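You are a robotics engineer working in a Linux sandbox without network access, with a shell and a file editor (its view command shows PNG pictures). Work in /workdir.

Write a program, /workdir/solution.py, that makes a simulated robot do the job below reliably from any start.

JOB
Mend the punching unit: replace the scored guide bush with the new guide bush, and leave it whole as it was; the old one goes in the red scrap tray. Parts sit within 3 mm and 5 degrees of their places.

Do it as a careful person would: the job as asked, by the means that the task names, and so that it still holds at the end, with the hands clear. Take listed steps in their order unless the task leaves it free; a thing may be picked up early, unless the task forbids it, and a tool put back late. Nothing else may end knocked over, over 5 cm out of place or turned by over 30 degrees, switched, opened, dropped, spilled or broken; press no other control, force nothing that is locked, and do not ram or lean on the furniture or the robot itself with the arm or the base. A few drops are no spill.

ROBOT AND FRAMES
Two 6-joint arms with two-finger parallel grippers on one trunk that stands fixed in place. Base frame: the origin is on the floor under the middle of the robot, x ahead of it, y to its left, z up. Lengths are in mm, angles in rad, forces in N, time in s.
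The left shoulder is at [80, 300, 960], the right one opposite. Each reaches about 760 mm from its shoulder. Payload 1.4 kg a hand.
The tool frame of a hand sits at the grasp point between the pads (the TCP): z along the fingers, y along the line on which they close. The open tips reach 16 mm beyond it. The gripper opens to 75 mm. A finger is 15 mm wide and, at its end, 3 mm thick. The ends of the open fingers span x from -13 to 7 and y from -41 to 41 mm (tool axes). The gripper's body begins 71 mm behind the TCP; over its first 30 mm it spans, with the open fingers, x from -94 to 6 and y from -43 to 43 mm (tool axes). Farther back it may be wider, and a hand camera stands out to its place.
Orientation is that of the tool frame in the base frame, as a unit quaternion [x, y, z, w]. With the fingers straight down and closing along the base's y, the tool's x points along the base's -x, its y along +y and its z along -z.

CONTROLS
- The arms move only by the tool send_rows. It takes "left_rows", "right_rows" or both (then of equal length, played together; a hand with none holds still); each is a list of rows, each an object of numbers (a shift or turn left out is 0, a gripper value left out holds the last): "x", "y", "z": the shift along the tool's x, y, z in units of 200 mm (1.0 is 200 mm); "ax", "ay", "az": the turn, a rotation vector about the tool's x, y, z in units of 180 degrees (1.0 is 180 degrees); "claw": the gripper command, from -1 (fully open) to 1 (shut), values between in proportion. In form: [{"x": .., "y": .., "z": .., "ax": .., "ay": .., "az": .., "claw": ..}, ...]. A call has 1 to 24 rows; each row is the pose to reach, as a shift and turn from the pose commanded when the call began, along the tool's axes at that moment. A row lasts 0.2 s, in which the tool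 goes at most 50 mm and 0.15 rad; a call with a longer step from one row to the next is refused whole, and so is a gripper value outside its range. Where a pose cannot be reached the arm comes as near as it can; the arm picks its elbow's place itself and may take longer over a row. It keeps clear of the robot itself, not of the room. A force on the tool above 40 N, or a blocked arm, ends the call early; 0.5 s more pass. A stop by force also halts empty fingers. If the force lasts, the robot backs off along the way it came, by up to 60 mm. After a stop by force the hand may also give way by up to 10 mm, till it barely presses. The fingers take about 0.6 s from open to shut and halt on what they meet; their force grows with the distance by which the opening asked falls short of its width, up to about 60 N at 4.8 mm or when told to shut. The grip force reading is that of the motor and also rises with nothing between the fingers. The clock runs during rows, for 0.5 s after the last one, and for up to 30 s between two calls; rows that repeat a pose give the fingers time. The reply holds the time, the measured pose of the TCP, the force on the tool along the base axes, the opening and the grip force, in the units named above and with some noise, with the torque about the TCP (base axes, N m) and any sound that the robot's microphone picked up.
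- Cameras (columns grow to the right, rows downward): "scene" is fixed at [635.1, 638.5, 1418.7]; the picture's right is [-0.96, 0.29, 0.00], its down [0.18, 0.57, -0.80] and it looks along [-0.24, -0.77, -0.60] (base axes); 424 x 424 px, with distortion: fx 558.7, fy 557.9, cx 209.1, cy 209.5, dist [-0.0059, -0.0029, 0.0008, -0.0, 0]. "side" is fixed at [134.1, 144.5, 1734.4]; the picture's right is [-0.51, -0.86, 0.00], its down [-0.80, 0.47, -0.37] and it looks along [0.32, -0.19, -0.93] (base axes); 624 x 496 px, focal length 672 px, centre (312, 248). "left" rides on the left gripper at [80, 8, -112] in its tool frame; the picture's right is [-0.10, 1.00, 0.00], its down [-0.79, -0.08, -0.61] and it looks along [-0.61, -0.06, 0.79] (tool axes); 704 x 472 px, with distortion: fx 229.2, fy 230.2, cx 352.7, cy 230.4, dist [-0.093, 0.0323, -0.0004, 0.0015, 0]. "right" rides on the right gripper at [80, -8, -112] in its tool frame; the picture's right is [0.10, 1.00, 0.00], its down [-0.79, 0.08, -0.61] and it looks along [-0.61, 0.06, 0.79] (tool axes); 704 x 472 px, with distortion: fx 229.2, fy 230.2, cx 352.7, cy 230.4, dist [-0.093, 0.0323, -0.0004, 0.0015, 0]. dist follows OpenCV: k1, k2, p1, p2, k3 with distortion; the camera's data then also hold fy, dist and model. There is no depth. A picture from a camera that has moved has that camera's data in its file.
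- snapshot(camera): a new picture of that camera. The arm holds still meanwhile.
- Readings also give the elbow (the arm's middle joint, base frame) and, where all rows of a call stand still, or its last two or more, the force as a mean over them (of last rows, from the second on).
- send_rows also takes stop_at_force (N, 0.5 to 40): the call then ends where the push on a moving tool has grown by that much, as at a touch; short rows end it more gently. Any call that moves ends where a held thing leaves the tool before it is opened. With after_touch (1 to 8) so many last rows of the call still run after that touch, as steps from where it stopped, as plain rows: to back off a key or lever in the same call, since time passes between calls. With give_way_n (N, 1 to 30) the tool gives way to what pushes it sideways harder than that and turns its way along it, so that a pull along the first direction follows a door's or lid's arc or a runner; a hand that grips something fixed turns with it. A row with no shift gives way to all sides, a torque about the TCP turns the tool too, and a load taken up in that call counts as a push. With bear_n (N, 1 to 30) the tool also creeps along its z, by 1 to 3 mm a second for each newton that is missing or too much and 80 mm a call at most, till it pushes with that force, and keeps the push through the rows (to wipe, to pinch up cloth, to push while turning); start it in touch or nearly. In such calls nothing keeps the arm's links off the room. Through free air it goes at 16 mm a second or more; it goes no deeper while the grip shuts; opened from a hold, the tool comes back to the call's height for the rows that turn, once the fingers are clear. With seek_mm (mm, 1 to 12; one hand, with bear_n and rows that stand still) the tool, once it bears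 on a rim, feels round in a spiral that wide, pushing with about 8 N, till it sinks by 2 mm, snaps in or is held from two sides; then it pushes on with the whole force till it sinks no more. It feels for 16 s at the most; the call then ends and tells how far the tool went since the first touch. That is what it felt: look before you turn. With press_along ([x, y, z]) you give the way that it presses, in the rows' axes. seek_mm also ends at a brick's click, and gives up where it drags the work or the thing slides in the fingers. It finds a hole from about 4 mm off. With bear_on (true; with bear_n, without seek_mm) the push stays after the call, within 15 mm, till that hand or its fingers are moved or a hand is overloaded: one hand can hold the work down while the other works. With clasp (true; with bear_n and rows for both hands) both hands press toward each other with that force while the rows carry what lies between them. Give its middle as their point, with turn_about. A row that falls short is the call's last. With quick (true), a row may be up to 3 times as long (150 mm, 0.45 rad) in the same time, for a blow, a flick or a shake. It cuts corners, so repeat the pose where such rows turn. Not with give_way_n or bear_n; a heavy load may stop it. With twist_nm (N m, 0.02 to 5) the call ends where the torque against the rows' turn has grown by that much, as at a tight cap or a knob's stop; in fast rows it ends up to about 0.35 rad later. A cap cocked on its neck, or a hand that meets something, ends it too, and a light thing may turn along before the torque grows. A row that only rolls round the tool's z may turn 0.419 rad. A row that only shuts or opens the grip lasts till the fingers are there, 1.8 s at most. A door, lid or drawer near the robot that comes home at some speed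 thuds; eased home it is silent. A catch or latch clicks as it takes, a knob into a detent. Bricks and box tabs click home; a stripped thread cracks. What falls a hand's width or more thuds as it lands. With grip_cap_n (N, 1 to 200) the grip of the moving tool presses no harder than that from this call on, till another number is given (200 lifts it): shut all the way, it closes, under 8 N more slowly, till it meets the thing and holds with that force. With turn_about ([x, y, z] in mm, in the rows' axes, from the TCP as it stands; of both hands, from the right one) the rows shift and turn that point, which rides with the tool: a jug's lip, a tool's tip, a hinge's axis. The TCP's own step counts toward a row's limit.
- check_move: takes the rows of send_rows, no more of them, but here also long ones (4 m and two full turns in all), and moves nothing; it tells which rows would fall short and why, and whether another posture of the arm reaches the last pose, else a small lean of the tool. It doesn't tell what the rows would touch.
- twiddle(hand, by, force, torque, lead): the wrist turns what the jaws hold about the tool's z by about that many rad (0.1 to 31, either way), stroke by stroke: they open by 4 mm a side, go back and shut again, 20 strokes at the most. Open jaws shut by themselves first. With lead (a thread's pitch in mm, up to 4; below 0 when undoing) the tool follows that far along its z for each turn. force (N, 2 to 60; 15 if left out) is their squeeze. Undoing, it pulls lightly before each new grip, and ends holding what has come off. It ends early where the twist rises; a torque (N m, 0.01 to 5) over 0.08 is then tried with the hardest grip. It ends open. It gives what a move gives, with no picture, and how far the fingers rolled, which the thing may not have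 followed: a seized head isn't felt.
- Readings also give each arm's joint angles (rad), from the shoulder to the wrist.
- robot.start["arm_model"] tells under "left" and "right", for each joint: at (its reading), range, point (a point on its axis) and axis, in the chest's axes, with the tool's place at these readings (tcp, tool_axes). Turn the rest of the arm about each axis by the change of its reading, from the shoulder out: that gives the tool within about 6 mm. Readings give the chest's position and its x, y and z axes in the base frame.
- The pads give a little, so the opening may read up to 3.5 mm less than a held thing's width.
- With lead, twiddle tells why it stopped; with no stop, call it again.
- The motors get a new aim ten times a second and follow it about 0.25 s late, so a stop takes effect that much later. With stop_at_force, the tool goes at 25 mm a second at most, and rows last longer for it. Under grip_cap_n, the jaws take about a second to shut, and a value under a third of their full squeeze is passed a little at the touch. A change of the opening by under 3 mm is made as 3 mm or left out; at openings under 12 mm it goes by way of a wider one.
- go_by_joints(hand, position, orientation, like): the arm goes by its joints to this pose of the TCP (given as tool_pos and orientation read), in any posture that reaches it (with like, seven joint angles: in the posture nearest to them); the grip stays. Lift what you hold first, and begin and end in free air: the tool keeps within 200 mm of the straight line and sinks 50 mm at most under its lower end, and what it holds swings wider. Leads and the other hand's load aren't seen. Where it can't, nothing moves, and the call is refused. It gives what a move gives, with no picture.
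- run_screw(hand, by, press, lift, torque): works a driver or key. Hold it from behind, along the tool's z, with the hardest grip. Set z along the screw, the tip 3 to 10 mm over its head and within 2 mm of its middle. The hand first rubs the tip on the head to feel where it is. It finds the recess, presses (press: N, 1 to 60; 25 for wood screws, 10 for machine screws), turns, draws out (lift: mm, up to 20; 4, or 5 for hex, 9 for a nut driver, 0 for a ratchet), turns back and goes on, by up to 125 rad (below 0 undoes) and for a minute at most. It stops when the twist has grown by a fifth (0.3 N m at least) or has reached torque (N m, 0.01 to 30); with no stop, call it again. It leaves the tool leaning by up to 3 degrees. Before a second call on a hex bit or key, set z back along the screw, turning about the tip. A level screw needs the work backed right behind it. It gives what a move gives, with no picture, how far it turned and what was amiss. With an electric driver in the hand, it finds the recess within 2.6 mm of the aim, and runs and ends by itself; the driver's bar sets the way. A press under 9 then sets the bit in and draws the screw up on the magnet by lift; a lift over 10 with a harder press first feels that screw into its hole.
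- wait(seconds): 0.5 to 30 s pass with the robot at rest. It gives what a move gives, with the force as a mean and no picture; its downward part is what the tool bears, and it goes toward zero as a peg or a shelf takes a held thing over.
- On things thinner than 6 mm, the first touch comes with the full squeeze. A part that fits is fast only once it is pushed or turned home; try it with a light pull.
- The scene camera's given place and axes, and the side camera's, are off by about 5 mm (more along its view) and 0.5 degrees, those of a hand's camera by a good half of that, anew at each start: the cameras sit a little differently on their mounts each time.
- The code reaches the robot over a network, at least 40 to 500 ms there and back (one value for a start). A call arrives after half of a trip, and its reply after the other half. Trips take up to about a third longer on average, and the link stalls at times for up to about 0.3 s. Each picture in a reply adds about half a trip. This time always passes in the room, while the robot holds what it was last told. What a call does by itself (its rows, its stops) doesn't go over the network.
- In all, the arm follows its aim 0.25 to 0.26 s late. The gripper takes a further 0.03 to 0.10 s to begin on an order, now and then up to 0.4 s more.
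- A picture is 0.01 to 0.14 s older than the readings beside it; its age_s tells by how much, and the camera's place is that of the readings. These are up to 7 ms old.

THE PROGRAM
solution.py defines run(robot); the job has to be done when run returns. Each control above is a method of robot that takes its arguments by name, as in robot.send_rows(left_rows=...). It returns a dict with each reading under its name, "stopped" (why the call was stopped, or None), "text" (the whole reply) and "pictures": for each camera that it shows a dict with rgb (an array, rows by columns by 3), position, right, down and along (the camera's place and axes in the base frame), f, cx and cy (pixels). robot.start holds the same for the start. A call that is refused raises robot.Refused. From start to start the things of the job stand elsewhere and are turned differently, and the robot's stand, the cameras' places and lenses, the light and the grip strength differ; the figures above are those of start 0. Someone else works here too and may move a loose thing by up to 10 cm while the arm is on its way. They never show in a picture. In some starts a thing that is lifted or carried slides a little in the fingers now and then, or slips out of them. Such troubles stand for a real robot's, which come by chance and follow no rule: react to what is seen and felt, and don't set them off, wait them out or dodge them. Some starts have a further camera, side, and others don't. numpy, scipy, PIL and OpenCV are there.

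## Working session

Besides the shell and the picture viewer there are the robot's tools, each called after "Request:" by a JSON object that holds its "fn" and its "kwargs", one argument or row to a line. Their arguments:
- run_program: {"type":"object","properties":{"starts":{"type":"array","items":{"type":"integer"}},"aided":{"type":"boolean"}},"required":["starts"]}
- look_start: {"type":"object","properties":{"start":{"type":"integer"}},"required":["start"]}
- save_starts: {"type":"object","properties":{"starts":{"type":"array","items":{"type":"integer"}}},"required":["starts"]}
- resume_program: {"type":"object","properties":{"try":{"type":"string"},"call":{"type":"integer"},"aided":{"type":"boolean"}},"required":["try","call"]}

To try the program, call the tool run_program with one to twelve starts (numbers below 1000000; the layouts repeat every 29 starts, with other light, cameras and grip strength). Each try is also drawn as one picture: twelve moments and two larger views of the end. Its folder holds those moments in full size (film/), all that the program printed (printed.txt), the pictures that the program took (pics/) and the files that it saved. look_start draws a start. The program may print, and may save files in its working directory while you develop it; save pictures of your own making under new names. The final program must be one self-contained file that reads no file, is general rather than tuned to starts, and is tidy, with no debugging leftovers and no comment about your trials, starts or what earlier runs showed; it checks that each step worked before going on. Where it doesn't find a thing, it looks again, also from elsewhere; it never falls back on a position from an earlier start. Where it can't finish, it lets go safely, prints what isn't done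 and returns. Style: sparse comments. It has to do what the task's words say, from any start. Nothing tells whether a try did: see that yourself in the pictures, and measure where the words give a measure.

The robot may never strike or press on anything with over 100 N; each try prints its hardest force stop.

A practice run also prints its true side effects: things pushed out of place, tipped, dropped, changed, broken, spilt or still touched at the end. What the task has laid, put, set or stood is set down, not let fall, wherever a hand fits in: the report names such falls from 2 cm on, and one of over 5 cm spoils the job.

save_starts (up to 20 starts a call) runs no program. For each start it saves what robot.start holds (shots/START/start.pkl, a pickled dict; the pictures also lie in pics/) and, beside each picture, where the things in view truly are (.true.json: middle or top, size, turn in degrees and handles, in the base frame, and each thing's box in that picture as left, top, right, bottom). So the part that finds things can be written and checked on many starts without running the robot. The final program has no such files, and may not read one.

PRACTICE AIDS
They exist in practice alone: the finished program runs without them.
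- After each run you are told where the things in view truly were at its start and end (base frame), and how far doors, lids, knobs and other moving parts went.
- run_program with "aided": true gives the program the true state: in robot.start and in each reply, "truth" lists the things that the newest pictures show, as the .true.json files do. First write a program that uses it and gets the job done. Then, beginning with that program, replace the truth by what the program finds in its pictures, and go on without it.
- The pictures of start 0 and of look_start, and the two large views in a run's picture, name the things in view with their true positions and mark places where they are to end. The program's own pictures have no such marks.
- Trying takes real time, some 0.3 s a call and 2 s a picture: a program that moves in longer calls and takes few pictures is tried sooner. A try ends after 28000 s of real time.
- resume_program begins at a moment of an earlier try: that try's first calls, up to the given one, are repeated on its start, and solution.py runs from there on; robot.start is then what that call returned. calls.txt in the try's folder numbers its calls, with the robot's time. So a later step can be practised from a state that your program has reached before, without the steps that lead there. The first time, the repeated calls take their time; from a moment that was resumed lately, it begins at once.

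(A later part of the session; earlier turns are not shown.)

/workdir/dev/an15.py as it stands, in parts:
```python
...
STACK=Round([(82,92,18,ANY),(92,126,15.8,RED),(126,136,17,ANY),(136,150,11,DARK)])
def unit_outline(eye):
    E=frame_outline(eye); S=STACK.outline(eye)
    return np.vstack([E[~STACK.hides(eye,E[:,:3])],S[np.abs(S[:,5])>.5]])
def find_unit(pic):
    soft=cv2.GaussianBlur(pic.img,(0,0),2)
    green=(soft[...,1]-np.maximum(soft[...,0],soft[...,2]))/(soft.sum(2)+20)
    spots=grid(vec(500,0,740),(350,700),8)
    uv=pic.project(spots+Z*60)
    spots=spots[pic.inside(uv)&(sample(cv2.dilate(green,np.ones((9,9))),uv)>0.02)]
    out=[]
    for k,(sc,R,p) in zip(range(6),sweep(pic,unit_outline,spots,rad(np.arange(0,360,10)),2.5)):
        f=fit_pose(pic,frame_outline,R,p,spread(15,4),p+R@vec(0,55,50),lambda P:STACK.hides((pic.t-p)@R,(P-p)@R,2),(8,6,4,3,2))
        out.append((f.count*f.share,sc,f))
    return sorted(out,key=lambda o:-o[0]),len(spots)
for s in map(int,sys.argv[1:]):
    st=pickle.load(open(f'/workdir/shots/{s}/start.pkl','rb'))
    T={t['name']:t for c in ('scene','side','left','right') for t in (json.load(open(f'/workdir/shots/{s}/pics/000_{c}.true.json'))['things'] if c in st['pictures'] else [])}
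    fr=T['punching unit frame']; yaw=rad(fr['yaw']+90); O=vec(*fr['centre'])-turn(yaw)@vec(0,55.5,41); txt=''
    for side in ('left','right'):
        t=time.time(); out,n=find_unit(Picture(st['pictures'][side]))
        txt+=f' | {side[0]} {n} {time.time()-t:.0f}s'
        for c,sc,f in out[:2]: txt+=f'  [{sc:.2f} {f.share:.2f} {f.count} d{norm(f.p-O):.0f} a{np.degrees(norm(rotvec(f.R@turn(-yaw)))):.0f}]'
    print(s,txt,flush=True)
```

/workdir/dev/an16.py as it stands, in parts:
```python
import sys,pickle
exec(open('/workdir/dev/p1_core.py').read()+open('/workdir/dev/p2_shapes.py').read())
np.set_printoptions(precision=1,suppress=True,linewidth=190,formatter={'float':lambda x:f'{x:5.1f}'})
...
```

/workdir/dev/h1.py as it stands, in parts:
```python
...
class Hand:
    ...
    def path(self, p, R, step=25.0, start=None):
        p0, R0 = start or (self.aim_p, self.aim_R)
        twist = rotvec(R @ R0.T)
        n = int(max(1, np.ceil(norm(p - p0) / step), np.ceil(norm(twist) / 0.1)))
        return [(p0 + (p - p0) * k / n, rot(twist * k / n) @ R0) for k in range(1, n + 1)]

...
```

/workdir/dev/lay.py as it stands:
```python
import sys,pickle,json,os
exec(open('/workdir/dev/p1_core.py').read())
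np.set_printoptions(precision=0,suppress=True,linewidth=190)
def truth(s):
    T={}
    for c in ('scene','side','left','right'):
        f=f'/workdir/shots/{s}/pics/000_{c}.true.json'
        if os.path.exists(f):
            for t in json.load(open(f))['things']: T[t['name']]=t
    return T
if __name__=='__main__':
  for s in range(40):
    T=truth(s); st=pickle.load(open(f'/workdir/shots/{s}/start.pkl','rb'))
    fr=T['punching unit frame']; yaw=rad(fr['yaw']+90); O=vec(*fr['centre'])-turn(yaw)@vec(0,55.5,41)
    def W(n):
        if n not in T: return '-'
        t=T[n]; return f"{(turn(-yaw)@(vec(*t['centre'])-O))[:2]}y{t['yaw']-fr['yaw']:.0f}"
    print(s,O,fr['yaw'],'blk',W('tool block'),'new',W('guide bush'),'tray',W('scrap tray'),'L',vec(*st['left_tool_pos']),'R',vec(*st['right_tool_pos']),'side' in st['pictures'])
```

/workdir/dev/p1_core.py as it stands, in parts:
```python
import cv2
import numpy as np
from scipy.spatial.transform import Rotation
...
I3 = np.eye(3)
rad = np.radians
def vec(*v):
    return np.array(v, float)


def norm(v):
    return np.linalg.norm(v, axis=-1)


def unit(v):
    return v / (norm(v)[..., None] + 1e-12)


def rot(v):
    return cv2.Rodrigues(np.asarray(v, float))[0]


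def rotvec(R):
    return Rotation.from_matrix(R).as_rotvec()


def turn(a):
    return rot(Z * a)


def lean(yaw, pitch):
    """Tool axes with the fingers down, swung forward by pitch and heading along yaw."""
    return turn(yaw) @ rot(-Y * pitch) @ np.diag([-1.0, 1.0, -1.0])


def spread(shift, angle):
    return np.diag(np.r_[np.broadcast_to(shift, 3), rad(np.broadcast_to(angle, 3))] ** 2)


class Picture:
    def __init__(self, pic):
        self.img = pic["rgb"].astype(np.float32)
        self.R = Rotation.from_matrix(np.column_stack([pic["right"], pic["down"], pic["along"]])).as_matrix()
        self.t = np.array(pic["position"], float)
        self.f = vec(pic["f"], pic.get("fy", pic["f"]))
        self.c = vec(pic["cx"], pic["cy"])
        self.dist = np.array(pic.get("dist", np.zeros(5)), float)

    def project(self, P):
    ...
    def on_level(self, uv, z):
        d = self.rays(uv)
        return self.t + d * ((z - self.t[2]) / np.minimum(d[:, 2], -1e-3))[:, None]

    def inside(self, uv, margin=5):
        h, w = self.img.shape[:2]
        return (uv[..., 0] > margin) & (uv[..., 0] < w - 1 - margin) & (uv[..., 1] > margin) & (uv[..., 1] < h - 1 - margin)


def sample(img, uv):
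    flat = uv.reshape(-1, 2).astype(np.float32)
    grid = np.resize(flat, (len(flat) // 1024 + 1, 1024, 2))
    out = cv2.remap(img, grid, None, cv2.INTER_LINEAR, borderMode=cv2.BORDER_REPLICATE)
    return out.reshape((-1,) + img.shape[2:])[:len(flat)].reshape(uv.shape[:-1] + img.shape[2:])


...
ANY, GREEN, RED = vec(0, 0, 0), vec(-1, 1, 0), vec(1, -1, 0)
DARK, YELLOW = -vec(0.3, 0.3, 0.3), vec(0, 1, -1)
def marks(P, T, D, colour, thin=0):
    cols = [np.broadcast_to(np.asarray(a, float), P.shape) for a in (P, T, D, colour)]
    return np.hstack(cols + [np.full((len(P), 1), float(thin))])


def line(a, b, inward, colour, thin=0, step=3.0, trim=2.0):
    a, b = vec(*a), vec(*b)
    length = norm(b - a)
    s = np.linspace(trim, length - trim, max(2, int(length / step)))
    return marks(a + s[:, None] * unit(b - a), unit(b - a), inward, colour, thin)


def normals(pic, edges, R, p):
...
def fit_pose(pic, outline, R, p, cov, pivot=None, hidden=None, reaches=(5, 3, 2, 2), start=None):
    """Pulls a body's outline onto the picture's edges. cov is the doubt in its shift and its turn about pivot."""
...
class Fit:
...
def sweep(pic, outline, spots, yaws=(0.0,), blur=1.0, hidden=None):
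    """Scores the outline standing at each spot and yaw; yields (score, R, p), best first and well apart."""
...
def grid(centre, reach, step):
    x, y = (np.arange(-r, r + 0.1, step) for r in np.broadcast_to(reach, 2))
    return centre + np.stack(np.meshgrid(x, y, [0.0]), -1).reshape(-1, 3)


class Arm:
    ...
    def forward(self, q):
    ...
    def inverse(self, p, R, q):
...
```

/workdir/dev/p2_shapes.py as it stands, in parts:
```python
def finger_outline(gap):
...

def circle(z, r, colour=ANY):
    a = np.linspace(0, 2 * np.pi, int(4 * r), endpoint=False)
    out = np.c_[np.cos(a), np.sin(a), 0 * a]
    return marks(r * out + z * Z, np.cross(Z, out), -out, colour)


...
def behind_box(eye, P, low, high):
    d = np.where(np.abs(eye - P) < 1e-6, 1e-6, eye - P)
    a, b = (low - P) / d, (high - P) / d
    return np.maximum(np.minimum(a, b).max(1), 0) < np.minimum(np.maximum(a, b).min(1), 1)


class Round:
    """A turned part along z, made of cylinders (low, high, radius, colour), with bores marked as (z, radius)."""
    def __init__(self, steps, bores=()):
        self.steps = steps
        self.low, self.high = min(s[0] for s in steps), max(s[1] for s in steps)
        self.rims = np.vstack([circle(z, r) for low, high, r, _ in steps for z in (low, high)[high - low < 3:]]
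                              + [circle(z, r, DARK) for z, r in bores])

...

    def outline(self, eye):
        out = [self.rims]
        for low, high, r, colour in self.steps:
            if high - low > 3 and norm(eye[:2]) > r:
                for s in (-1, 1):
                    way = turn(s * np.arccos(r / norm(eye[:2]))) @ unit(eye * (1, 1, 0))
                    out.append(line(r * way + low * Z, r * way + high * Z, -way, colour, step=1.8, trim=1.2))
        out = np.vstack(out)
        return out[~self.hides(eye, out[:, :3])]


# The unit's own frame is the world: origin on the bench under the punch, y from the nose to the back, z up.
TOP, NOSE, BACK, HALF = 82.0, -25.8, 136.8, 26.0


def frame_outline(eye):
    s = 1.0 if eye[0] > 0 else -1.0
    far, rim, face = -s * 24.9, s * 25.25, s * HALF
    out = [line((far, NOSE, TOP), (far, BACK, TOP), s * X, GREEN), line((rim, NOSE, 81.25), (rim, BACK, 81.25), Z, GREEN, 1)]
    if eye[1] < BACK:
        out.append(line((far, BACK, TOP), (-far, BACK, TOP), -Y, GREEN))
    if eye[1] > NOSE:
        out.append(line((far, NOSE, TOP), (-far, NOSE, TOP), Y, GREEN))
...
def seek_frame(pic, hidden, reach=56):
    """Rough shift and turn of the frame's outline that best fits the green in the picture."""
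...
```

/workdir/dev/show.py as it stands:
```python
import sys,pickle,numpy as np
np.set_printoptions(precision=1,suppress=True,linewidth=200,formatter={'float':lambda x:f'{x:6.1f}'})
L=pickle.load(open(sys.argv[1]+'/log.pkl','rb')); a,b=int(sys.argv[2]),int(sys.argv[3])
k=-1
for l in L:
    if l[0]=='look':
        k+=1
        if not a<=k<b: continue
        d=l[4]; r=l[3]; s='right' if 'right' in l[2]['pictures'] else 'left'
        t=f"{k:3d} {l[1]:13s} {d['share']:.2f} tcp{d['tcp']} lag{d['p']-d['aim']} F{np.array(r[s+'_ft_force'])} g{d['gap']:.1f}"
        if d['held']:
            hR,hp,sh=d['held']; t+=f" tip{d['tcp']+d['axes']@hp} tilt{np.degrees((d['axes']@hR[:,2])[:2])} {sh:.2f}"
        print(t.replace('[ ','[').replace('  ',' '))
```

```bash
cd /workdir; python3 dev/show.py runs/007_start0 0 75 | cut -c1-190
```

```text
 0 first     0.98 tcp[-31.4  11.5 219.8] lag[ -1.9  -4.9  1.9] F[ -5.1  -3.5  -2.6] g74.9
 1 second    0.94 tcp[-36.6 -46.6 214.0] lag[ 1.3  1.2  3.8] F[ -4.8  -0.9  -2.6] g74.9
 2 punch_above  0.97 tcp[ -3.1  -3.2 183.7] lag[ 1.8  0.1  9.0] F[ 1.8  0.0  1.6] g74.9
 3 punch_align  0.97 tcp[ -5.0  0.3 152.0] lag[ -0.6  0.5  -0.5] F[ -1.0  -0.3  -1.1] g74.9
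 4 punch_align  0.97 tcp[ -4.2  -2.4 150.2] lag[ -1.1  -0.5  -2.5] F[ -1.9  -1.1  -1.0] g74.9
 5 punch_down  0.98 tcp[ -2.4  -1.5 145.6] lag[ 0.9  0.6  8.0] F[ 2.9  1.8  0.4] g74.9
 6 punch_shut  0.97 tcp[ -2.0  -1.4 145.4] lag[ 1.3  0.5  7.6] F[ -1.4  -0.8  2.2] g32.7
 7 punch_shut2  0.98 tcp[ -2.0  -1.3 145.4] lag[ 1.3  0.5  7.6] F[ -1.4  -0.8  2.2] g32.7 tip[ -0.5  -0.1  44.1] tilt[ 1.6  0.6] 0.68
 8 punch_lift  0.96 tcp[ -2.1  -1.3 145.6] lag[ 1.1  0.7  0.0] F[ -2.8  -0.3  -1.5] g32.7 tip[ -0.5  -0.3  43.9] tilt[ 1.9  0.8] 0.69
 9 punch_lift  0.96 tcp[ -3.0  -1.8 149.6] lag[ 0.3  0.3  -3.8] F[ -4.4  -1.9  -3.1] g32.7 tip[ -2.9  -1.8  48.2] tilt[ 2.7  1.4] 0.67
 10 punch_lift  0.98 tcp[ -3.1  -1.9 158.2] lag[ 0.1  0.3  -6.9] F[ -2.6  -1.2  -4.0] g32.7 tip[ -5.6  -2.5  57.1] tilt[ 4.0  1.6] 0.69
 11 punch_lift  0.97 tcp[ -3.7  -2.2 172.4] lag[ -0.6  -0.0 -12.6] F[ -1.3  -0.8  -3.8] g32.7 tip[ -5.7  -2.9  71.3] tilt[ 3.7  1.6] 0.68
 12 punch_lift  0.96 tcp[ -5.0  -3.1 192.2] lag[ -2.0  -0.5 -12.5] F[ 0.6  0.0  -3.3] g32.7 tip[ -9.2  -5.1  91.3] tilt[ 4.9  2.4] 0.69
 13 punch_lift  0.97 tcp[ -4.9  -3.2 212.8] lag[ -2.0  -1.1 -11.6] F[ -1.7  -0.2  -3.0] g32.7 tip[ -9.3  -4.6 111.5] tilt[ 5.2  2.2] 0.78
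 14 punch_lift  0.97 tcp[ -4.8  -3.6 239.1] lag[ -2.5  -1.4  -5.3] F[ -5.8  -2.3  -5.2] g32.7 tip[ -9.5  -4.8 137.4] tilt[ 5.5  2.2] 0.80
 15 block_over  0.97 tcp[ 5.3 -92.8 227.0] lag[ -3.1  -0.3 -12.1] F[ 2.5  0.5  -0.4] g32.7 tip[ 13.5 -89.9 124.9] tilt[ -1.4  -0.7] 0.86
 16 block_align  0.97 tcp[ 3.0 -95.4 138.1] lag[ -3.5  -0.6  -4.4] F[ 1.2  0.9  -1.8] g32.7 tip[ 7.3 -94.5  35.8] tilt[ 0.9  0.4] 0.87
 17 block_align  0.99 tcp[ 5.5 -95.6 136.6] lag[ -6.0  -0.9  -7.2] F[ 0.0  0.2  -3.0] g32.7 tip[ 11.1 -94.2  34.5] tilt[ 0.0  0.1] 0.87
 18 block_align  0.98 tcp[ 8.5 -95.0 140.0] lag[ -4.9  -0.9  -5.3] F[ -0.2  0.1  -2.2] g32.7 tip[ 13.9 -93.9  37.8] tilt[ 0.3  0.3] 0.89
 19 block_align  0.98 tcp[ 8.2 -94.8 139.3] lag[ -4.6  -0.5  -6.2] F[ -0.4  -0.5  -2.5] g32.7 tip[ 13.7 -93.6  37.0] tilt[ 0.2  0.2] 0.87
 20 block_align  0.97 tcp[ 7.3 -93.7 138.3] lag[ -5.2  0.1  -7.6] F[ 2.5  0.4  -1.7] g32.7 tip[ 12.8 -92.0  36.0] tilt[ 0.2  -0.1] 0.87
 21 block_down  0.98 tcp[ 7.9 -93.6 137.0] lag[ -4.3  -0.2  -3.8] F[ 5.1  0.8  0.5] g32.7 tip[ 13.8 -91.8  34.8] tilt[ 0.0  -0.1] 0.88
 22 block_down  0.99 tcp[ 9.4 -93.2 135.3] lag[ -2.9  -0.2  -0.9] F[ 0.6  0.5  -0.5] g32.7 tip[ 16.3 -91.4  33.1] tilt[ -0.5  -0.1] 0.88
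 23 block_down  0.98 tcp[ 9.0 -93.3 131.9] lag[ -3.2  0.3  0.7] F[ -0.7  0.4  0.0] g32.7 tip[ 16.2 -91.4  30.0] tilt[ -0.8  -0.1] 0.86
 24 block_down  1.00 tcp[ 9.4 -93.3 128.5] lag[ -3.1  0.2  2.4] F[ 1.0  0.0  0.4] g32.7 tip[ 15.1 -92.0  26.6] tilt[ 0.0  0.1] 0.87
 25 block_down  0.99 tcp[ 8.9 -93.5 118.4] lag[ -3.5  -0.3  2.1] F[ 1.5  0.0  0.8] g32.7 tip[ 16.1 -91.4  16.5] tilt[ -0.9  -0.3] 0.77
 26 block_down  0.98 tcp[ 9.2 -93.4 107.9] lag[ -3.1  -0.5  1.7] F[ -0.5  -0.1  1.0] g32.7 tip[ 17.0 -91.4  5.9] tilt[ -1.2  -0.2] 0.78
 27 block_down  0.99 tcp[ 12.0 -92.9 101.0] lag[ -0.5  0.6  4.8] F[ -0.1  -0.3  1.1] g32.7 tip[ 18.2 -91.6  -0.7] tilt[ -0.3  0.2] 0.55
 28 block_down  0.99 tcp[ 11.9 -93.0  91.8] lag[ -0.5  0.1  5.7] F[ -0.5  0.4  1.4] g32.7 tip[ 18.5 -91.6  -9.9] tilt[ -0.6  0.1] 0.49
 29 block_down  0.98 tcp[ 11.9 -92.9  81.6] lag[ -0.5  -0.4  5.8] F[ 0.4  0.6  0.9] g32.7 tip[ 18.6 -91.4 -20.1] tilt[ -0.6  0.1] 0.48
 30 block_down  0.97 tcp[ 12.2 -92.9  71.5] lag[ -0.6  0.1  5.5] F[ 0.1  0.8  1.1] g32.7 tip[ 18.6 -91.2 -30.2] tilt[ -0.5  0.0] 0.47
 31 block_down  0.94 tcp[ 12.1 -92.8  61.1] lag[ -0.6  -0.2  5.4] F[ -0.2  0.8  0.1] g32.7 tip[ 18.5 -91.2 -40.6] tilt[ -0.4  0.0] 0.44
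 32 block_down  0.93 tcp[ 12.1 -92.7  51.2] lag[ -0.8  0.2  5.6] F[ -0.5  0.2  -0.1] g32.7 tip[ 18.2 -91.0 -50.6] tilt[ -0.2  0.0] 0.41
 33 block_end   0.93 tcp[ 12.5 -92.4  49.8] lag[ -0.4  0.2  8.9] F[ -1.6  0.5  4.4] g32.7 tip[ 18.7 -90.7 -51.9] tilt[ -0.3  -0.0] 0.41
 34 block_open  0.93 tcp[ 12.6 -92.3  49.8] lag[ -0.5  0.7  9.4] F[ 1.0  -1.0  0.6] g59.7
 35 block_left  0.94 tcp[ 8.6 -93.5  59.8] lag[ -3.6  -1.0  -9.9] F[ 2.0  -0.2  -2.3] g59.7
 36 block_up   0.98 tcp[ 8.7 -93.4 178.8] lag[ -0.4  -0.8 -10.8] F[ -1.3  0.0  -1.6] g74.6
 37 spring_above 0.97 tcp[ -1.8  -6.9 159.6] lag[ 1.6  -1.8  7.5] F[ 3.6  0.6  1.6] g74.6
 38 spring_align 0.98 tcp[ -4.1  -0.8 129.7] lag[ 0.8  -0.6  -0.0] F[ -0.9  -0.4  -0.6] g74.6
 39 spring_down  0.98 tcp[ -3.0  -0.2 121.8] lag[ 1.7  0.3  8.0] F[ 1.3  0.6  1.7] g74.6
 40 spring_shut  0.97 tcp[ -2.7  -0.4 121.9] lag[ 2.1  0.3  8.0] F[ 0.7  0.6  2.0] g30.4
 41 spring_shut2 0.98 tcp[ -2.6  -0.4 121.9] lag[ 2.1  0.3  8.0] F[ 0.7  0.6  2.0] g30.4 tip[ 0.7  1.1  91.5] tilt[ -0.9  -0.3] 0.87
 42 spring_lift  0.99 tcp[ -2.8  -0.5 121.9] lag[ 2.1  -0.4  0.3] F[ -2.6  -0.9  -0.8] g30.4 tip[ 0.8  1.1  91.3] tilt[ -1.0  -0.3] 0.90
 43 spring_lift  0.99 tcp[ -2.9  -0.6 124.8] lag[ 1.8  0.3  -4.5] F[ -1.9  -0.5  -1.8] g30.4 tip[ 0.3  0.7  94.3] tilt[ -0.8  0.1] 0.87
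 44 spring_lift  0.97 tcp[ -7.3  -2.6 132.2] lag[ -2.0  -2.4  -8.8] F[ -0.3  -0.2  -2.1] g30.4 tip[ -4.5  -1.6 101.4] tilt[ 0.7  0.8] 0.89
 45 park_over   0.98 tcp[ -1.2  98.3 132.6] lag[ 0.7  -2.3  0.8] F[ -7.9  -5.5  -2.6] g30.4 tip[ 3.1 101.8 101.3] tilt[ -1.4  -1.0] 0.81
 46 park_align  0.99 tcp[ -7.2 101.3 116.9] lag[ -2.8  -2.1  -4.1] F[ -0.1  -0.9  -1.6] g30.4 tip[ -5.4 102.9  86.1] tilt[ 1.3  1.0] 0.85
 47 park_align  0.98 tcp[ -3.5 103.2 116.0] lag[ -3.6  -2.1  -7.2] F[ 0.6  0.5  -1.8] g30.4 tip[ -1.3 105.2  85.4] tilt[ 0.3  0.3] 0.90
 48 park_align  0.99 tcp[ -2.3 103.2 116.7] lag[ -2.8  -2.3  -8.2] F[ -0.8  -0.5  -1.4] g30.4 tip[ 0.1 105.3  86.1] tilt[ -0.0  0.2] 0.84
 49 park_align  1.00 tcp[ -1.0 102.1 119.2] lag[ -1.9  -2.4  -7.2] F[ 2.2  1.2  -1.3] g30.4 tip[ 1.2 104.1  88.7] tilt[ 0.1  -0.0] 0.82
 50 park_align  0.97 tcp[ -1.1 103.2 123.3] lag[ -1.5  -1.7  -3.8] F[ -2.1  -0.7  -1.1] g30.4 tip[ 1.3 105.4  92.7] tilt[ 0.1  -0.2] 0.82
 51 park_down   0.99 tcp[ -0.4 103.6 123.5] lag[ -0.7  -1.2  1.1] F[ 4.5  2.5  -0.2] g30.4 tip[ 2.1 105.9  92.8] tilt[ -0.2  -0.4] 0.84
 52 park_down   0.99 tcp[ -1.9 102.9 115.4] lag[ -1.8  -2.3  -2.2] F[ 3.1  1.5  1.3] g30.4 tip[ 0.5 105.1  84.8] tilt[ -0.1  -0.2] 0.87
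 53 park_down   1.00 tcp[ -1.1 103.5 112.3] lag[ -1.0  -1.8  -0.2] F[ 3.5  1.7  0.4] g30.4 tip[ 1.5 105.8  81.7] tilt[ -0.5  -0.3] 0.87
 54 park_end   0.99 tcp[ -0.1 104.1 112.0] lag[ -0.3  -1.2  4.2] F[ 3.9  1.6  4.2] g30.4 tip[ 2.6 106.5  81.5] tilt[ -0.9  -0.4] 0.87
 55 park_open   1.00 tcp[ -0.1 104.2 112.0] lag[ -0.3  -1.4  4.4] F[ -0.1  0.2  -0.4] g60.4
 56 park_left   0.98 tcp[ -0.1 103.5 129.7] lag[ -0.5  -0.9  -7.1] F[ -1.9  -0.9  -1.8] g60.4
 57 park_up    0.95 tcp[ 0.5 102.6 191.3] lag[ -0.1  -0.6  1.1] F[ -5.2  -2.6  -2.5] g74.9
 58 spigot    0.98 tcp[ 18.6  4.5 145.1] lag[ -1.4  1.3  -5.2] F[ 5.3  2.1  -0.1] g74.9
 59 old_above   0.99 tcp[ -3.1  -3.6 144.4] lag[ 3.4  -0.5  11.4] F[ -0.2  0.4  2.1] g74.9
 60 old_align   0.97 tcp[ -5.5  -4.1 108.7] lag[ -0.1  -1.5  0.7] F[ 0.5  -0.4  1.0] g74.9
 61 old_align   0.97 tcp[ -5.4  -2.9 107.2] lag[ -0.3  -1.0  -0.7] F[ -1.9  -0.9  -0.9] g74.9
 62 old_down   0.98 tcp[ -2.4  -1.7 101.4] lag[ 2.8  -0.1  8.4] F[ 0.5  -0.3  1.5] g74.9
 63 old_shut   0.94 tcp[ -2.9  -1.2 100.9] lag[ 2.3  0.1  8.1] F[ 0.3  -0.2  2.5] g35.0
 64 old_shut2   0.97 tcp[ -2.8  -1.2 100.8] lag[ 2.3  0.1  8.1] F[ 0.3  -0.2  2.5] g35.0 tip[ 0.8  0.4  43.1] tilt[ 0.5  0.4] 0.66
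 65 old_lift   0.97 tcp[ -2.7  -1.2 100.8] lag[ 2.3  0.4  0.3] F[ -2.8  -0.7  -1.2] g35.0 tip[ 0.6  0.6  43.0] tilt[ 0.8  0.4] 0.68
 66 old_lift   0.97 tcp[ -2.7  -1.2 100.7] lag[ 1.9  0.7  -7.1] F[ -0.4  0.5  -5.3] g35.0 tip[ 2.2  1.3  42.4] tilt[ -0.2  -0.1] 0.68
 67 old_lift   0.97 tcp[ -2.7  -1.2 100.8] lag[ 1.6  0.6 -18.4] F[ 1.2  0.2 -13.1] g35.0 tip[ 3.4  1.5  42.2] tilt[ -1.3  -0.1] 0.70
 68 old_lift   0.79 tcp[ -5.4  -2.8 105.2] lag[ -4.5  -1.4 -36.2] F[ 0.6  0.8 -18.3] g35.0 tip[ -0.7  -0.9  46.4] tilt[ -0.5  0.4] 0.61
 69 old_lift   0.31 tcp[-15.0  -4.9 109.9] lag[-14.1  -3.5 -51.6] F[ -0.8  1.2 -22.4] g34.6 tip[-13.0  -3.1  51.0] tilt[ 1.1  -0.2] 0.61
 70 old_lift   0.28 tcp[-20.9  -6.1 117.7] lag[-20.0  -4.8 -63.7] F[ -0.4  1.2 -24.7] g34.3 tip[-18.2  -4.5  57.7] tilt[ -1.2  -0.7] 0.58
 71 old_lift   0.28 tcp[-23.9  -6.8 131.6] lag[-23.0  -5.5 -69.9] F[ 0.0  0.8 -22.9] g34.3 tip[-19.2  -3.8  70.3] tilt[ -3.4  -2.2] 0.69
 72 tray_over   1.00 tcp[-30.0 174.0 131.5] lag[ -0.6  0.2  -0.2] F[ -2.8  -3.3  -2.3] g34.3 tip[-25.6 178.0  68.1] tilt[ -3.1  -1.9] 0.80
 73 tray_align  0.99 tcp[-31.3 173.2 124.8] lag[ -0.4  -0.2  -0.2] F[ 2.1  1.3  -0.2] g34.3 tip[-27.3 176.9  61.3] tilt[ -2.8  -1.6] 0.82
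 74 tray_align  0.99 tcp[-32.4 171.9 121.0] lag[ -0.7  0.1  -0.2] F[ 1.3  1.5  -1.2] g34.3 tip[-28.7 175.5  57.3] tilt[ -2.6  -1.4] 0.80
```

```bash
cd /workdir; cat > /tmp/a.py <<'E'
import sys,pickle; sys.path.insert(0,'/workdir/dev')
from p1_core import *
np.set_printoptions(precision=2,suppress=True,linewidth=190)
st=pickle.load(open(f'/workdir/shots/0/start.pkl','rb'))
A=Arm(st['arm_model']['right'],vec(*st['chest position']))
print(A.q0); print((A.points-A.tcp)@A.R0); print(A.axes@A.R0); print(A.limits.T)
for pitch in (5,10,15,20,25,30):
    q,e=A.inverse(vec(483,-122,840),lean(.4,rad(pitch)),vec(0,.5,1.5,.5,1.57,0)); J=A.forward(q)[2]
    print(pitch,q,round(e,1),'dz/dq',J[2])
L=pickle.load(open('/workdir/runs/008_start0/log.pkl','rb'))
print(L[-2][2]['text'] if L[-2][0]=='send' else L[-2][0])
E
python3 /tmp/a.py; cat runs/008_start0/printed.txt | tail -30; nproc
```

```text
[0.23 0.16 1.48 1.49 1.56 0.22]
[[ 262.97  -72.41   99.71]
 [ 243.17  -67.47   59.01]
 [ 199.02  -54.81 -200.96]
 [ -43.78    0.73 -240.31]
 [ -82.48    8.78 -166.33]
 [ -43.92    0.05 -131.  ]]
[[-0.01  0.01 -1.  ]
 [ 0.22  0.98  0.01]
 [ 0.22  0.98  0.01]
 [ 0.22  0.98  0.01]
 [ 0.98 -0.22 -0.  ]
 [-0.    0.    1.  ]]
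[[-2.58 -1.54  0.03 -1.54  0.03 -2.06]
 [ 3.02  2.06  3.05  1.54  3.11  2.06]]
5 [ 0.4   0.93  1.02  1.11  1.57 -0.  ] 0.0 dz/dq [   0.   -438.91 -227.01   22.83    0.06   -0.  ]
10 [ 0.4   0.83  1.2   0.94  1.57 -0.  ] 0.0 dz/dq [   0.   -438.91 -244.67    1.54    0.04   -0.01]
15 [ 0.4   0.74  1.36  0.78  1.57 -0.  ] 0.0 dz/dq [   0.   -438.91 -261.44  -19.76    0.01   -0.01]
20 [ 0.4   0.66  1.51  0.63  1.57 -0.  ] 0.0 dz/dq [   0.   -438.91 -277.27  -40.9    -0.01   -0.02]
25 [ 0.4   0.59  1.64  0.47  1.57 -0.  ] 0.0 dz/dq [   0.   -438.91 -291.94  -61.74   -0.03   -0.02]
30 [ 0.4   0.53  1.76  0.32  1.57 -0.  ] 0.0 dz/dq [   0.   -438.91 -305.2   -82.1    -0.06   -0.02]
clock: 192.1
left_tool_pos: [288.6, 401.2, 1040.2]
left_orientation: [-0.15, 0.987, 0.011, 0.047]
left_ft_force: [-0.5, -0.1, -0.6]
left_moment: [-0.02, 0.02, -0.02]
left_finger_gap: 74.9
left_finger_force: 0.1
left_joint angles: [-0.4, 0.019, 0.0, 1.553, 1.473, 1.569, -0.098]
left_elbow: [82.9, 310.0, 1224.0]
right_tool_pos: [481.5, -120.5, 846.7]
right_orientation: [-0.148, 0.957, 0.03, 0.247]
right_ft_force: [0.3, -1.0, -6.1]
right_moment: [0.04, -0.07, 0.21]
right_finger_gap: 35.0
right_finger_force: 59.4
right_joint angles: [0.419, 0.534, 0.0, 1.724, 0.386, 1.641, 0.094]
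right_elbow: [201.0, -237.1, 1187.0]
right joints allow a turn about the tool's z of: [1.92, -2.269]
chest position: [0.1, 0.0, 960.0]
chest axes: [[1.0, 0.0, -0.0001], [0.0, 1.0, 0.0], [0.0001, 0.0, 1.0]]
(0, 0, 0, 0, 0, 0) moved [-2.  1. -2.  4. -1. -1.] F [-0.7, -0.9, 0.4] [-0.01, -0.07, -0.01] tau [-0.3 -0.1  0.2  0.1  0.1 -0. ]
(0, -40, 0, 0, 0, 0) moved [-2. -3. -2.  2. -1. -1.] F [3.2, 1.9, -5.1] [-0.04, -0.06, -0.01] tau [ 0.2  1.8  0.2 -0.5 -0.  -0. ]
(0, 0, 0, 0, 0, 0) moved [ 0.  1.  0.  0. -1. -1.] F [-0.9, -0.7, 0.9] [0.0, -0.01, -0.03] tau [-0.2 -0.3  0.1  0.2  0.1  0. ]
(0, 0, -40, 0, 0, 0) moved [ -2.   6. -18.  19.  -1.  -1.] F [-3.1, -2.1, -4.0] [0.03, -0.13, 0.0] tau [-0.3  2.1  2.3  1.   0.1 -0. ]
(0, 0, 0, 0, 0, 0) moved [ -2.   4. -11.  12.  -1.  -1.] F [2.8, 1.4, 0.7] [-0.09, 0.08, -0.03] tau [ 0.1 -0.6 -1.2 -0.7  0.   0. ]
(0, 0, 0, -50, 0, 0) moved [-2.  1. -4.  2. -1. -1.] F [-0.4, -0.5, 2.4] [-0.03, 0.1, -0.05] tau [-0.2 -0.9 -0.4  0.   0.1  0. ]
(0, 0, 0, 0, 0, 0) moved [-2.  1. -2.  2. -1. -1.] F [-0.9, -0.5, 0.9] [0.0, -0.03, 0.0] tau [-0.1 -0.3  0.1  0.1  0.  -0. ]
(0, 0, 0, 50, 0, 0) moved [ 0.  1. -2.  4. -1. -1.] F [1.1, 0.4, -0.9] [0.03, -0.03, 0.01] tau [-0.   0.2 -0.2 -0.2 -0.  -0. ]
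(0, 0, 0, 0, 0, 0) moved [-2.  1. -2.  2. -1. -1.] F [-0.4, -0.1, -1.7] [0.03, 0.03, -0.04] tau [-0.   0.8  0.7  0.2 -0.   0.1]
(0, -40, -30, -20, 0, 0) moved [ 0. -1. -4.  4. -1. -1.] F [0.2, -0.3, -8.3] [0.02, -0.07, -0.02] tau [-0.2  3.6  2.4  0.6  0.1 -0. ]
(0, -60, -50, -30, 0, 0) moved [-2. -3. -6.  4. -1. -1.] F [1.0, 1.1, -12.3] [0.03, -0.06, 0.0] tau [ 0.3  5.2  3.2  0.6 -0.1  0. ]
10 [ 1.1 -1.1  2.5] [ 0.5 -0.1  8.1] [-1.3, 0.5, -10.0] [0.0, -0.18, -0.23] [([483.0, -122.0, 812.0], -82.0, 0), ([483.0, -67.0, 781.0], -90.0, 0)]
-10 [-0.5  1.3  3.1] [-0.4 -0.1 -7.9] [-0.1, -0.5, -7.2] [0.06, -0.14, 0.25] [([483.0, -122.0, 813.0], -98.0, 1), ([483.0, -67.0, 781.0], -90.0, 0)]
10 [ 1.1 -1.2  3.6] [0.4 0.2 8.1] [-2.7, 0.6, -9.2] [0.05, -0.07, -0.19] [([483.0, -122.0, 813.0], -82.0, 1), ([483.0, -67.0, 781.0], -90.0, 0)]
-10 [-0.4  1.5  4.2] [-0.9 -0.2 -8.2] [1.0, -0.5, -8.4] [0.05, -0.02, 0.2] [([483.0, -122.0, 814.0], -98.0, 1), ([483.0, -67.0, 781.0], -90.0, 0)]
10 [ 1.2 -1.4  4.3] [0.7 0.2 8.3] [-4.1, 0.3, -6.8] [-0.02, -0.13, -0.29] [([483.0, -122.0, 814.0], -82.0, 1), ([483.0, -67.0, 781.0], -90.0, 0)]
-10 [-0.2  1.1  5. ] [-0.7 -0.  -7.9] [0.3, -1.0, -6.1] [0.04, -0.07, 0.21] [([483.0, -122.0, 815.0], -98.0, 1), ([483.0, -67.0, 781.0], -90.0, 0)]
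2
```

```bash
cd /workdir
python3 - <<'E'
s=open('/workdir/dev/p2_shapes.py').read()
s=s.replace('''    def outline(self, eye):
        out = [self.rims]''','''    def aside(self, P):
        return norm(P[:, :2]) - self.radius

    def outline(self, eye):
        out = [self.rims]''')
s=s.replace('''        self.rims = np.vstack(''','''        self.radius = max(s[2] for s in steps)
        self.rims = np.vstack(''')
s=s.replace('''

# The unit's own frame''','''

class Box:
    """An upright box standing on z = 0, with further marks on its top."""

    def __init__(self, x, y, high, colour=ANY, top=()):
        self.corners = vec(x[0], y[0], 0), vec(x[1], y[1], high)
        self.low, self.high, self.colour, self.top = 0.0, high, colour, list(top)

    def hides(self, eye, P, grow=-0.1):
        return behind_box(eye, P, self.corners[0] - grow, self.corners[1] + grow)

    def aside(self, P):
        d = np.maximum(self.corners[0] - P, P - self.corners[1])[:, :2]
        return norm(np.maximum(d, 0)) + np.minimum(d.max(1), 0)

    def outline(self, eye):
        (x0, y0, _), (x1, y1, h) = self.corners
        ring = [vec(x0, y0, 0), vec(x1, y0, 0), vec(x1, y1, 0), vec(x0, y1, 0)]
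        sides = [(a, b, np.cross(Z, unit(b - a))) for a, b in zip(ring, ring[1:] + ring[:1])]
        facing = [(eye - a) @ inward < 0 for a, _, inward in sides]
        out = list(self.top)
        for i, (a, b, inward) in enumerate(sides):
            out.append(line(a + h * Z, b + h * Z, inward, ANY if facing[i] else self.colour))
            if facing[i]:
                out.append(line(a, b, Z, self.colour))
            if facing[i] != facing[i - 1]:
                out.append(line(a, a + h * Z, b - a if facing[i] else inward, self.colour))
        return np.vstack(out)


class Thing:
    """A shape and its place; p is None while the place is unknown."""

    def __init__(self, name, shape, p=None):
        self.name, self.shape, self.R, self.p = name, shape, I3, p

    def own(self, P):
        return (P - self.p) @ self.R

    def hides(self, eye, P):
        return self.shape.hides(self.own(eye), self.own(P), 1.5)

    def top(self):
        return self.p[2] + self.shape.high

    def gap_to(self, P):
        side, above = self.shape.aside(self.own(P)), P[:, 2] - self.top()
        return np.where((side > 0) & (above > 0), np.hypot(side, above), np.maximum(side, above))


# The unit's own frame''')
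s=s.replace('''def circle(z, r, colour=ANY):''','''def circle(z, r, colour=ANY, x=0.0):''').replace('return marks(r * out + z * Z,','return marks(r * out + vec(x, 0, z),')
s=s.replace('''TOP, NOSE, BACK, HALF = 82.0, -25.8, 136.8, 26.0
''','''TOP, NOSE, BACK, HALF = 82.0, -25.8, 136.8, 26.0
BENCH = 740.0
FRAME = Box((-HALF, HALF), (NOSE, BACK), TOP)
BLOCK = Box((-62, 62), (-26, 26), 30, ANY, [circle(30, 12.65, DARK, -32), circle(30, 5.9, DARK, 33.7)])
TRAY = Box((-65, 65), (-50, 50), 28, RED)
BUSH = Round([(0, 38, 12, ANY), (38, 48, 17.8, ANY), (48, 55, 7.6, ANY)], [(55, 5.5)])
SPRING = Round([(0, 34, 15.8, RED)], [(34, 8.3)])
PUNCH = Round([(0, 80, 4.95, ANY), (80, 90, 16.7, ANY), (90, 101.7, 10.85, DARK), (101.7, 103.7, 9.4, DARK)])
STACK = Round([(82, 92, 18, ANY), (92, 126, 15.8, RED), (126, 136, 17, ANY), (136, 150, 11, DARK)])
''')
s+='''

def unit_outline(eye):
    frame, stack = frame_outline(eye), STACK.outline(eye)
    return np.vstack([frame[~STACK.hides(eye, frame[:, :3])], stack[np.abs(stack[:, 5]) > 0.5]])


def find_unit(pic, hidden):
    """The unit's best fit anywhere on the bench, for a picture placed in the base frame."""
    soft = cv2.GaussianBlur(pic.img, (0, 0), 2)
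    green = (soft[..., 1] - np.maximum(soft[..., 0], soft[..., 2])) / (soft.sum(2) + 20)
    spots = grid(vec(450, 0, BENCH), (400, 750), 8)
    uv = pic.project(spots + 60 * Z)
    spots = spots[pic.inside(uv) & (sample(cv2.dilate(green, np.ones((9, 9))), uv) > 0.02)]
    fits = []
    for score, R, p in islice(sweep(pic, unit_outline, spots, rad(np.arange(0, 360, 10)), 2.5, hidden), 5):
        fit = fit_pose(pic, frame_outline, R, p, spread(15, 4), p + R @ vec(0, 55, 50),
                       lambda P: hidden(P) | STACK.hides((pic.t - p) @ R, (P - p) @ R, 2), (8, 6, 4, 3, 2))
        fit.score = score  #D
        if score > 0.55 and fit.share > 0.78 and fit.count > 120:
            fits.append(fit)
    return max(fits, key=lambda f: f.count * f.share, default=None)
'''
open('/workdir/dev/p2_shapes.py','w').write(s)
s=open('/workdir/dev/p1_core.py').read()
s=s.replace('import cv2\n','from itertools import islice\nimport pickle  #D\n\nimport cv2\n',1)
s=s.replace('''class Picture:''','''class Trouble(Exception):
    pass


class Picture:''')
open('/workdir/dev/p1_core.py','w').write(s)
E
cat > dev/p3_hand.py <<'E'


LOG = []  #D


def hand_points(gap):
    """Points on the outside of fingers, gripper and camera, in the tool frame."""
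    rings = ((16, -4, 3), (6, -13, 5), (-4, -20, 6), (-14, -27, 8), (-25, -34, 13), (-37, -48, 18), (-48, -62, 22), (-60, -78, 22))
    points = [(x, s * (gap / 2 + u), z) for z, front, wide in rings for s in (-1, 1)
              for x, u in ((7, 0), (7, wide), (front, 0), (front, wide / 2), (front / 2, wide))]
    points += [(x, y, z) for x in (7, -25, -60, -94) for y in (-45, -20, 0, 20, 45) for z in (-71, -101)]
    points += [(x, y, z) for x, z in ((35, -100), (62, -95), (85, -88), (103, -103), (105, -125)) for y in (-28, -10, 10, 28)]
    return np.array(points, float)


def behind_hand(eye, P, gap):
    hidden = behind_box(eye, P, vec(-94, -60, -101), vec(10, 60, -58))
    for s in (-1, 1):
        for front, wide, back, tip in ((-8, 6, -14, 16), (-20, 9, -14, 4), (-36, 15, -30, -10), (-62, 22, -60, -24)):
            y = sorted((s * (gap / 2 - 1), s * (gap / 2 + wide)))
            hidden |= behind_box(eye, P, vec(front, y[0], back), vec(8, y[1], tip))
    return hidden


class Hand:
    """One arm. Its readings are tied to the world by an error (shift, turn) and the unit's place (yaw, origin)."""

    def __init__(self, robot, side, things):
        self.robot, self.side, self.things = robot, side, things
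        self.arm = Arm(robot.start["arm_model"][side], vec(*robot.start["chest position"]))
        self.shoulder = self.arm.points[0]
        self.take(robot.start)
        self.aim_p, self.aim_R, self.sag = self.p, self.R, np.zeros(3)
        self.state = np.zeros(10)
        self.doubt = np.diag(np.r_[[8.0] * 3, rad([3, 3, 3, 5]), 35, 35, 8] ** 2)
        self.last_look, self.held = self.p, None
        pic = Picture(robot.start["pictures"][side])
        self.cam_R, self.cam_t = self.R.T @ pic.R, self.R.T @ (pic.t - self.p)
        self.mount, self.mount_looks = Fit(I3, np.zeros(3), np.zeros(6), spread(3.5, 0.3), 0, 0), 0
        self.calibrate(pic)

    def calibrate(self, pic):
        """Finds how the camera sits on its mount from the open fingers in its picture."""
        pic.R, pic.t = self.cam_R, self.cam_t
        edges, start, reaches = finger_outline(74.85), None, (2, 2)
        if not self.mount_looks:
            light = cv2.GaussianBlur(np.log(pic.img.mean(2) + 10), (0, 0), 1)
            _, _, n = normals(pic, edges, I3, np.zeros(3))
            shifts = np.mgrid[-10:11:2, -10:11, -9:10:3].reshape(3, -1).T
            uv = pic.project(edges[:, :3] + shifts[:, None])
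            best = (sample(light, uv - 2 * n) - sample(light, uv + 2 * n)).mean(1).argmax()
            start, reaches = np.r_[shifts[best], 0.0, 0.0, 0.0], (4, 2, 2)
        fit = fit_pose(pic, lambda eye: edges, self.mount.R, self.mount.p, self.mount.cov, None, None, reaches, start)
        if fit.share > 0.7:
            self.mount, self.mount_looks = fit, self.mount_looks + 1
        LOG.append(('mount', self.side, fit.p, rotvec(fit.R), fit.share))  #D

    def take(self, reply):
        self.reply = reply  #D
        self.p = vec(*reply[self.side + "_tool_pos"])
        self.R = Rotation.from_quat(reply[self.side + "_orientation"]).as_matrix()
        self.q = vec(*reply[self.side + "_joint angles"])[self.arm.keep]
        self.force = vec(*reply[self.side + "_ft_force"])
        self.gap = reply[self.side + "_finger_gap"]

    def swing(self, p):
        return turn(np.arctan2(p[1] - self.shoulder[1], p[0] - self.shoulder[0]))

    def to_world(self, p, R, state=None):
        e = self.state if state is None else state
        A, W = self.swing(p), turn(-e[6])
        return W @ (p + A @ e[:3] - e[7:]), W @ rot(A @ e[3:6]) @ R

    def to_read(self, p, R):
        e = self.state
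        true = turn(e[6]) @ p + e[7:]
        A = self.swing(true - self.swing(true) @ e[:3])
        return true - A @ e[:3], rot(-A @ e[3:6]) @ turn(e[6]) @ R

    def pose(self):
        return self.to_world(self.p, self.R)

    def heading(self, p):
        d = p - turn(-self.state[6]) @ (self.shoulder - self.state[7:])
        return np.arctan2(d[1], d[0])

    def reaches(self, p, R):
        q, miss = self.arm.inverse(*self.to_read(p, R), self.q)
        return miss < 1 and q[2] > 0.8 and min((q - self.arm.limits[:, 0]).min(), (self.arm.limits[:, 1] - q).min()) > 0.07

    def eased(self, p, R):
        """The orientation nearest to R, leaning along the arm, in which p can be reached."""
        across = turn(self.heading(p)) @ -Y
        for a in sorted(range(-21, 43, 3), key=abs):
            if self.reaches(p, rot(across * rad(a)) @ R):
                return rot(across * rad(a)) @ R
        raise Trouble("a place is out of the arm's reach")

    def send(self, poses, gap=None, **options):
        """Plays poses given as they are read. False if the arm was stopped or fell short."""
        for i in range(0, len(poses), 24):
            rows = []
            for p, R in poses[i:i + 24]:
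                shift, twist = self.aim_R.T @ (p - self.aim_p) / 200, rotvec(self.aim_R.T @ R) / np.pi
                rows.append(dict(zip(("x", "y", "z", "ax", "ay", "az"), map(float, np.r_[shift, twist]))))
                if gap is not None:
                    rows[-1]["claw"] = float(1 - gap / 37.5)
            reply = self.robot.send_rows(**{self.side + "_rows": rows}, **options)
            self.take(reply)
            self.aim_p, self.aim_R = p, R
            LOG.append(('send', self.side, reply, p, R, self.pose(), options, len(rows)))  #D
            if reply["stopped"] or "out of reach" in reply["text"]:
                self.aim_p, self.aim_R = self.p, self.R
                return False
        return True

    def path(self, *poses, step=25.0):
        out = [(self.aim_p, self.aim_R)]
        for p, R in poses:
            p0, R0 = out[-1]
            twist = rotvec(R @ R0.T)
            n = int(max(1, np.ceil(norm(p - p0) / step), np.ceil(norm(twist) / 0.1)))
            out += [(p0 + (p - p0) * k / n, rot(twist * k / n) @ R0) for k in range(1, n + 1)]
        return out[1:]

    def aim_for(self, p, R):
        p, R = self.to_read(p, R)
        return p - self.sag, R

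    def jaws(self, gap, **options):
        return self.send([(self.aim_p, self.aim_R)] * 3, gap, **options)

    def bent(self, p, R, offsets):
        """Poses near p, R that differ from it by these joint angles."""
        q, _ = self.arm.inverse(p, R, self.q)
        a, A, _ = self.arm.forward(q)
        return [(p + b - a, B @ A.T @ R) for b, B, _ in (self.arm.forward(q + dq) for dq in offsets)]

    def shake(self, p, R, size=0.022, n=16):
        """A dying tremble about a pose, which works the joints out of their friction."""
        return self.bent(p, R, [(-1) ** i * size * (1 - i / n) * vec(1, 1, -1, -1, 1, 1) for i in range(n + 1)])

    def hider(self, pic, but=None):
        def hidden(P):
            out = behind_hand(pic.eye, (P - pic.tcp) @ pic.axes, self.gap)
            for thing in self.things:
                if thing is not but and thing.p is not None:
                    out |= thing.hides(pic.t, P)
            return out
        return hidden

    def place(self, pic, state):
        pic.tcp, pic.axes = self.to_world(*pic.read, state)
        pic.R, pic.t = pic.axes @ pic.tilt, pic.tcp + pic.axes @ pic.eye
        if self.held:
            self.held.R, self.held.p = pic.axes @ self.held.in_R, pic.tcp + pic.axes @ self.held.in_p
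        return pic.tcp, pic.axes

    def snapshot(self):
        raw = self.robot.snapshot(camera=self.side)
        pic = Picture(raw["pictures"][self.side])
        pic.raw = raw  #D
        R = pic.R @ self.cam_R.T
        pic.read = pic.t - R @ self.cam_t, R
        if self.gap > 74 and self.mount_looks < 5:
            self.calibrate(pic)
        pic.tilt, pic.eye = self.mount.R.T @ self.cam_R, self.mount.R.T @ (self.cam_t - self.mount.p)
        self.place(pic, self.state)
        return pic

    def look(self, tag='', pic=None):
        """A picture, placed in the world by the frame's edges in it."""
        pic = pic or self.snapshot()
        moved, self.last_look = norm(pic.read[0] - self.last_look), pic.read[0]
        self.doubt += np.diag(np.r_[[1.2 + 0.02 * moved] * 3, rad([0.15 + 0.004 * moved] * 3), 0.001, 0.1, 0.1, 0] ** 2)
        steps = np.diag([1e-2] * 3 + [1e-4] * 4 + [1e-2] * 3)
        near = [self.place(pic, self.state + h) for h in steps]
        tcp, axes = self.place(pic, self.state)
        H = -np.column_stack([np.r_[a - tcp, rotvec(A @ axes.T)] / h.sum() for (a, A), h in zip(near, steps)])
        cov, hidden = H @ self.doubt @ H.T, self.hider(pic, self.things[0])
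        fit = fit_pose(pic, frame_outline, I3, np.zeros(3), cov, tcp, hidden, (7, 4, 2, 2))
        if fit.share < 0.78:
            for R, p in seek_frame(pic, hidden):
                start = np.r_[p - tcp + R @ tcp, rotvec(R)]
                other = fit_pose(pic, frame_outline, I3, np.zeros(3), cov, tcp, hidden, (8, 5, 3, 2, 2), start)
                fit = other if other.count > fit.count else fit
        pic.placed = fit.share > 0.62 and fit.count > 30
        if pic.placed:
            gain = self.doubt @ H.T @ np.linalg.inv(cov)
            true_p, true_R = tcp - fit.R.T @ fit.x[:3], fit.R.T @ axes
            for _ in range(3):
                a, A = self.place(pic, self.state)
                self.state = self.state - gain @ np.r_[true_p - a, rotvec(true_R @ A.T)]
            self.doubt = self.doubt - gain @ (cov - fit.cov) @ gain.T
        self.place(pic, self.state)
        self.note(pic, tag, fit)  #D
        return pic

    def note(self, pic, tag, fit=None):  #D
        pic.log = dict(R=pic.R, t=pic.t, tcp=pic.tcp, axes=pic.axes, share=fit.share if fit else 0, count=fit.count if fit else 0, state=self.state.copy(), p=pic.read[0], Rr=pic.read[1], aim=self.aim_p.copy(), gap=self.gap, eye=pic.eye, tilt=pic.tilt, side=self.side, things={t.name: (t.R, t.p) for t in self.things}, held=self.held and self.held.name, notes=[])  #D
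        LOG.append(('look', tag, pic.raw, self.reply, pic.log))  #D
E
cat > dev/s1.py <<'E'


def run(robot):
    try: go(robot)
    finally: pickle.dump(LOG,open('log.pkl','wb'))
def go(robot):
    things=[Thing('frame',FRAME),Thing('stack',STACK)]
    hands=[Hand(robot,s,things) for s in ('left','right')]
    found=[]
    for h in hands:
        s=np.sign(h.shoulder[1])
        h.send(h.path((vec(h.p[0],h.p[1],max(h.p[2],1020)),h.R),(vec(290,370*s,1050),lean(0,rad(22))),step=35))
    for h in hands:
        pic=h.snapshot(); h.note(pic,'lookout'); f=find_unit(pic,h.hider(pic))
        if f: found.append((f.count*f.share,f,pic)); print(h.side,round(f.score,2),round(f.share,2),f.count,f.p.round())
    _,f,pic=max(found,key=lambda x:x[0])
    mid=f.p+f.R@vec(0,0,60); mid=pic.on_level(pic.project(mid),BENCH+60)[0]-60*Z
    H=min(hands,key=lambda h:norm(h.shoulder-mid))
    H.state[6:]=np.r_[np.arctan2(f.R[1,0],f.R[0,0]),mid]
    for t in things: t.p=np.zeros(3)
    for T in (vec(0,0,0),vec(0,-150,0),vec(0,150,0)):
        a=H.heading(T); p=T-turn(a)@X*140+290*Z; R=H.eased(p,lean(a,rad(15)))
        H.send(H.path(H.aim_for(p,R))); H.look('survey')
E
cat > dev/build.py <<'E'
import sys,re
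parts=sys.argv[2:] or ['p1_core','p2_shapes','p3_hand','p4_job']
s=''.join(open(f'/workdir/dev/{p}.py').read() for p in parts)
if sys.argv[1]=='final':
    s=''.join(l for l in s.splitlines(True) if not l.rstrip().endswith('#D'))
open('/workdir/solution.py','w').write(s); compile(s,'solution.py','exec'); print(len(s.splitlines()),'lines')
E
python3 dev/build.py dev p1_core p2_shapes p3_hand s1
```

```text
655 lines
```

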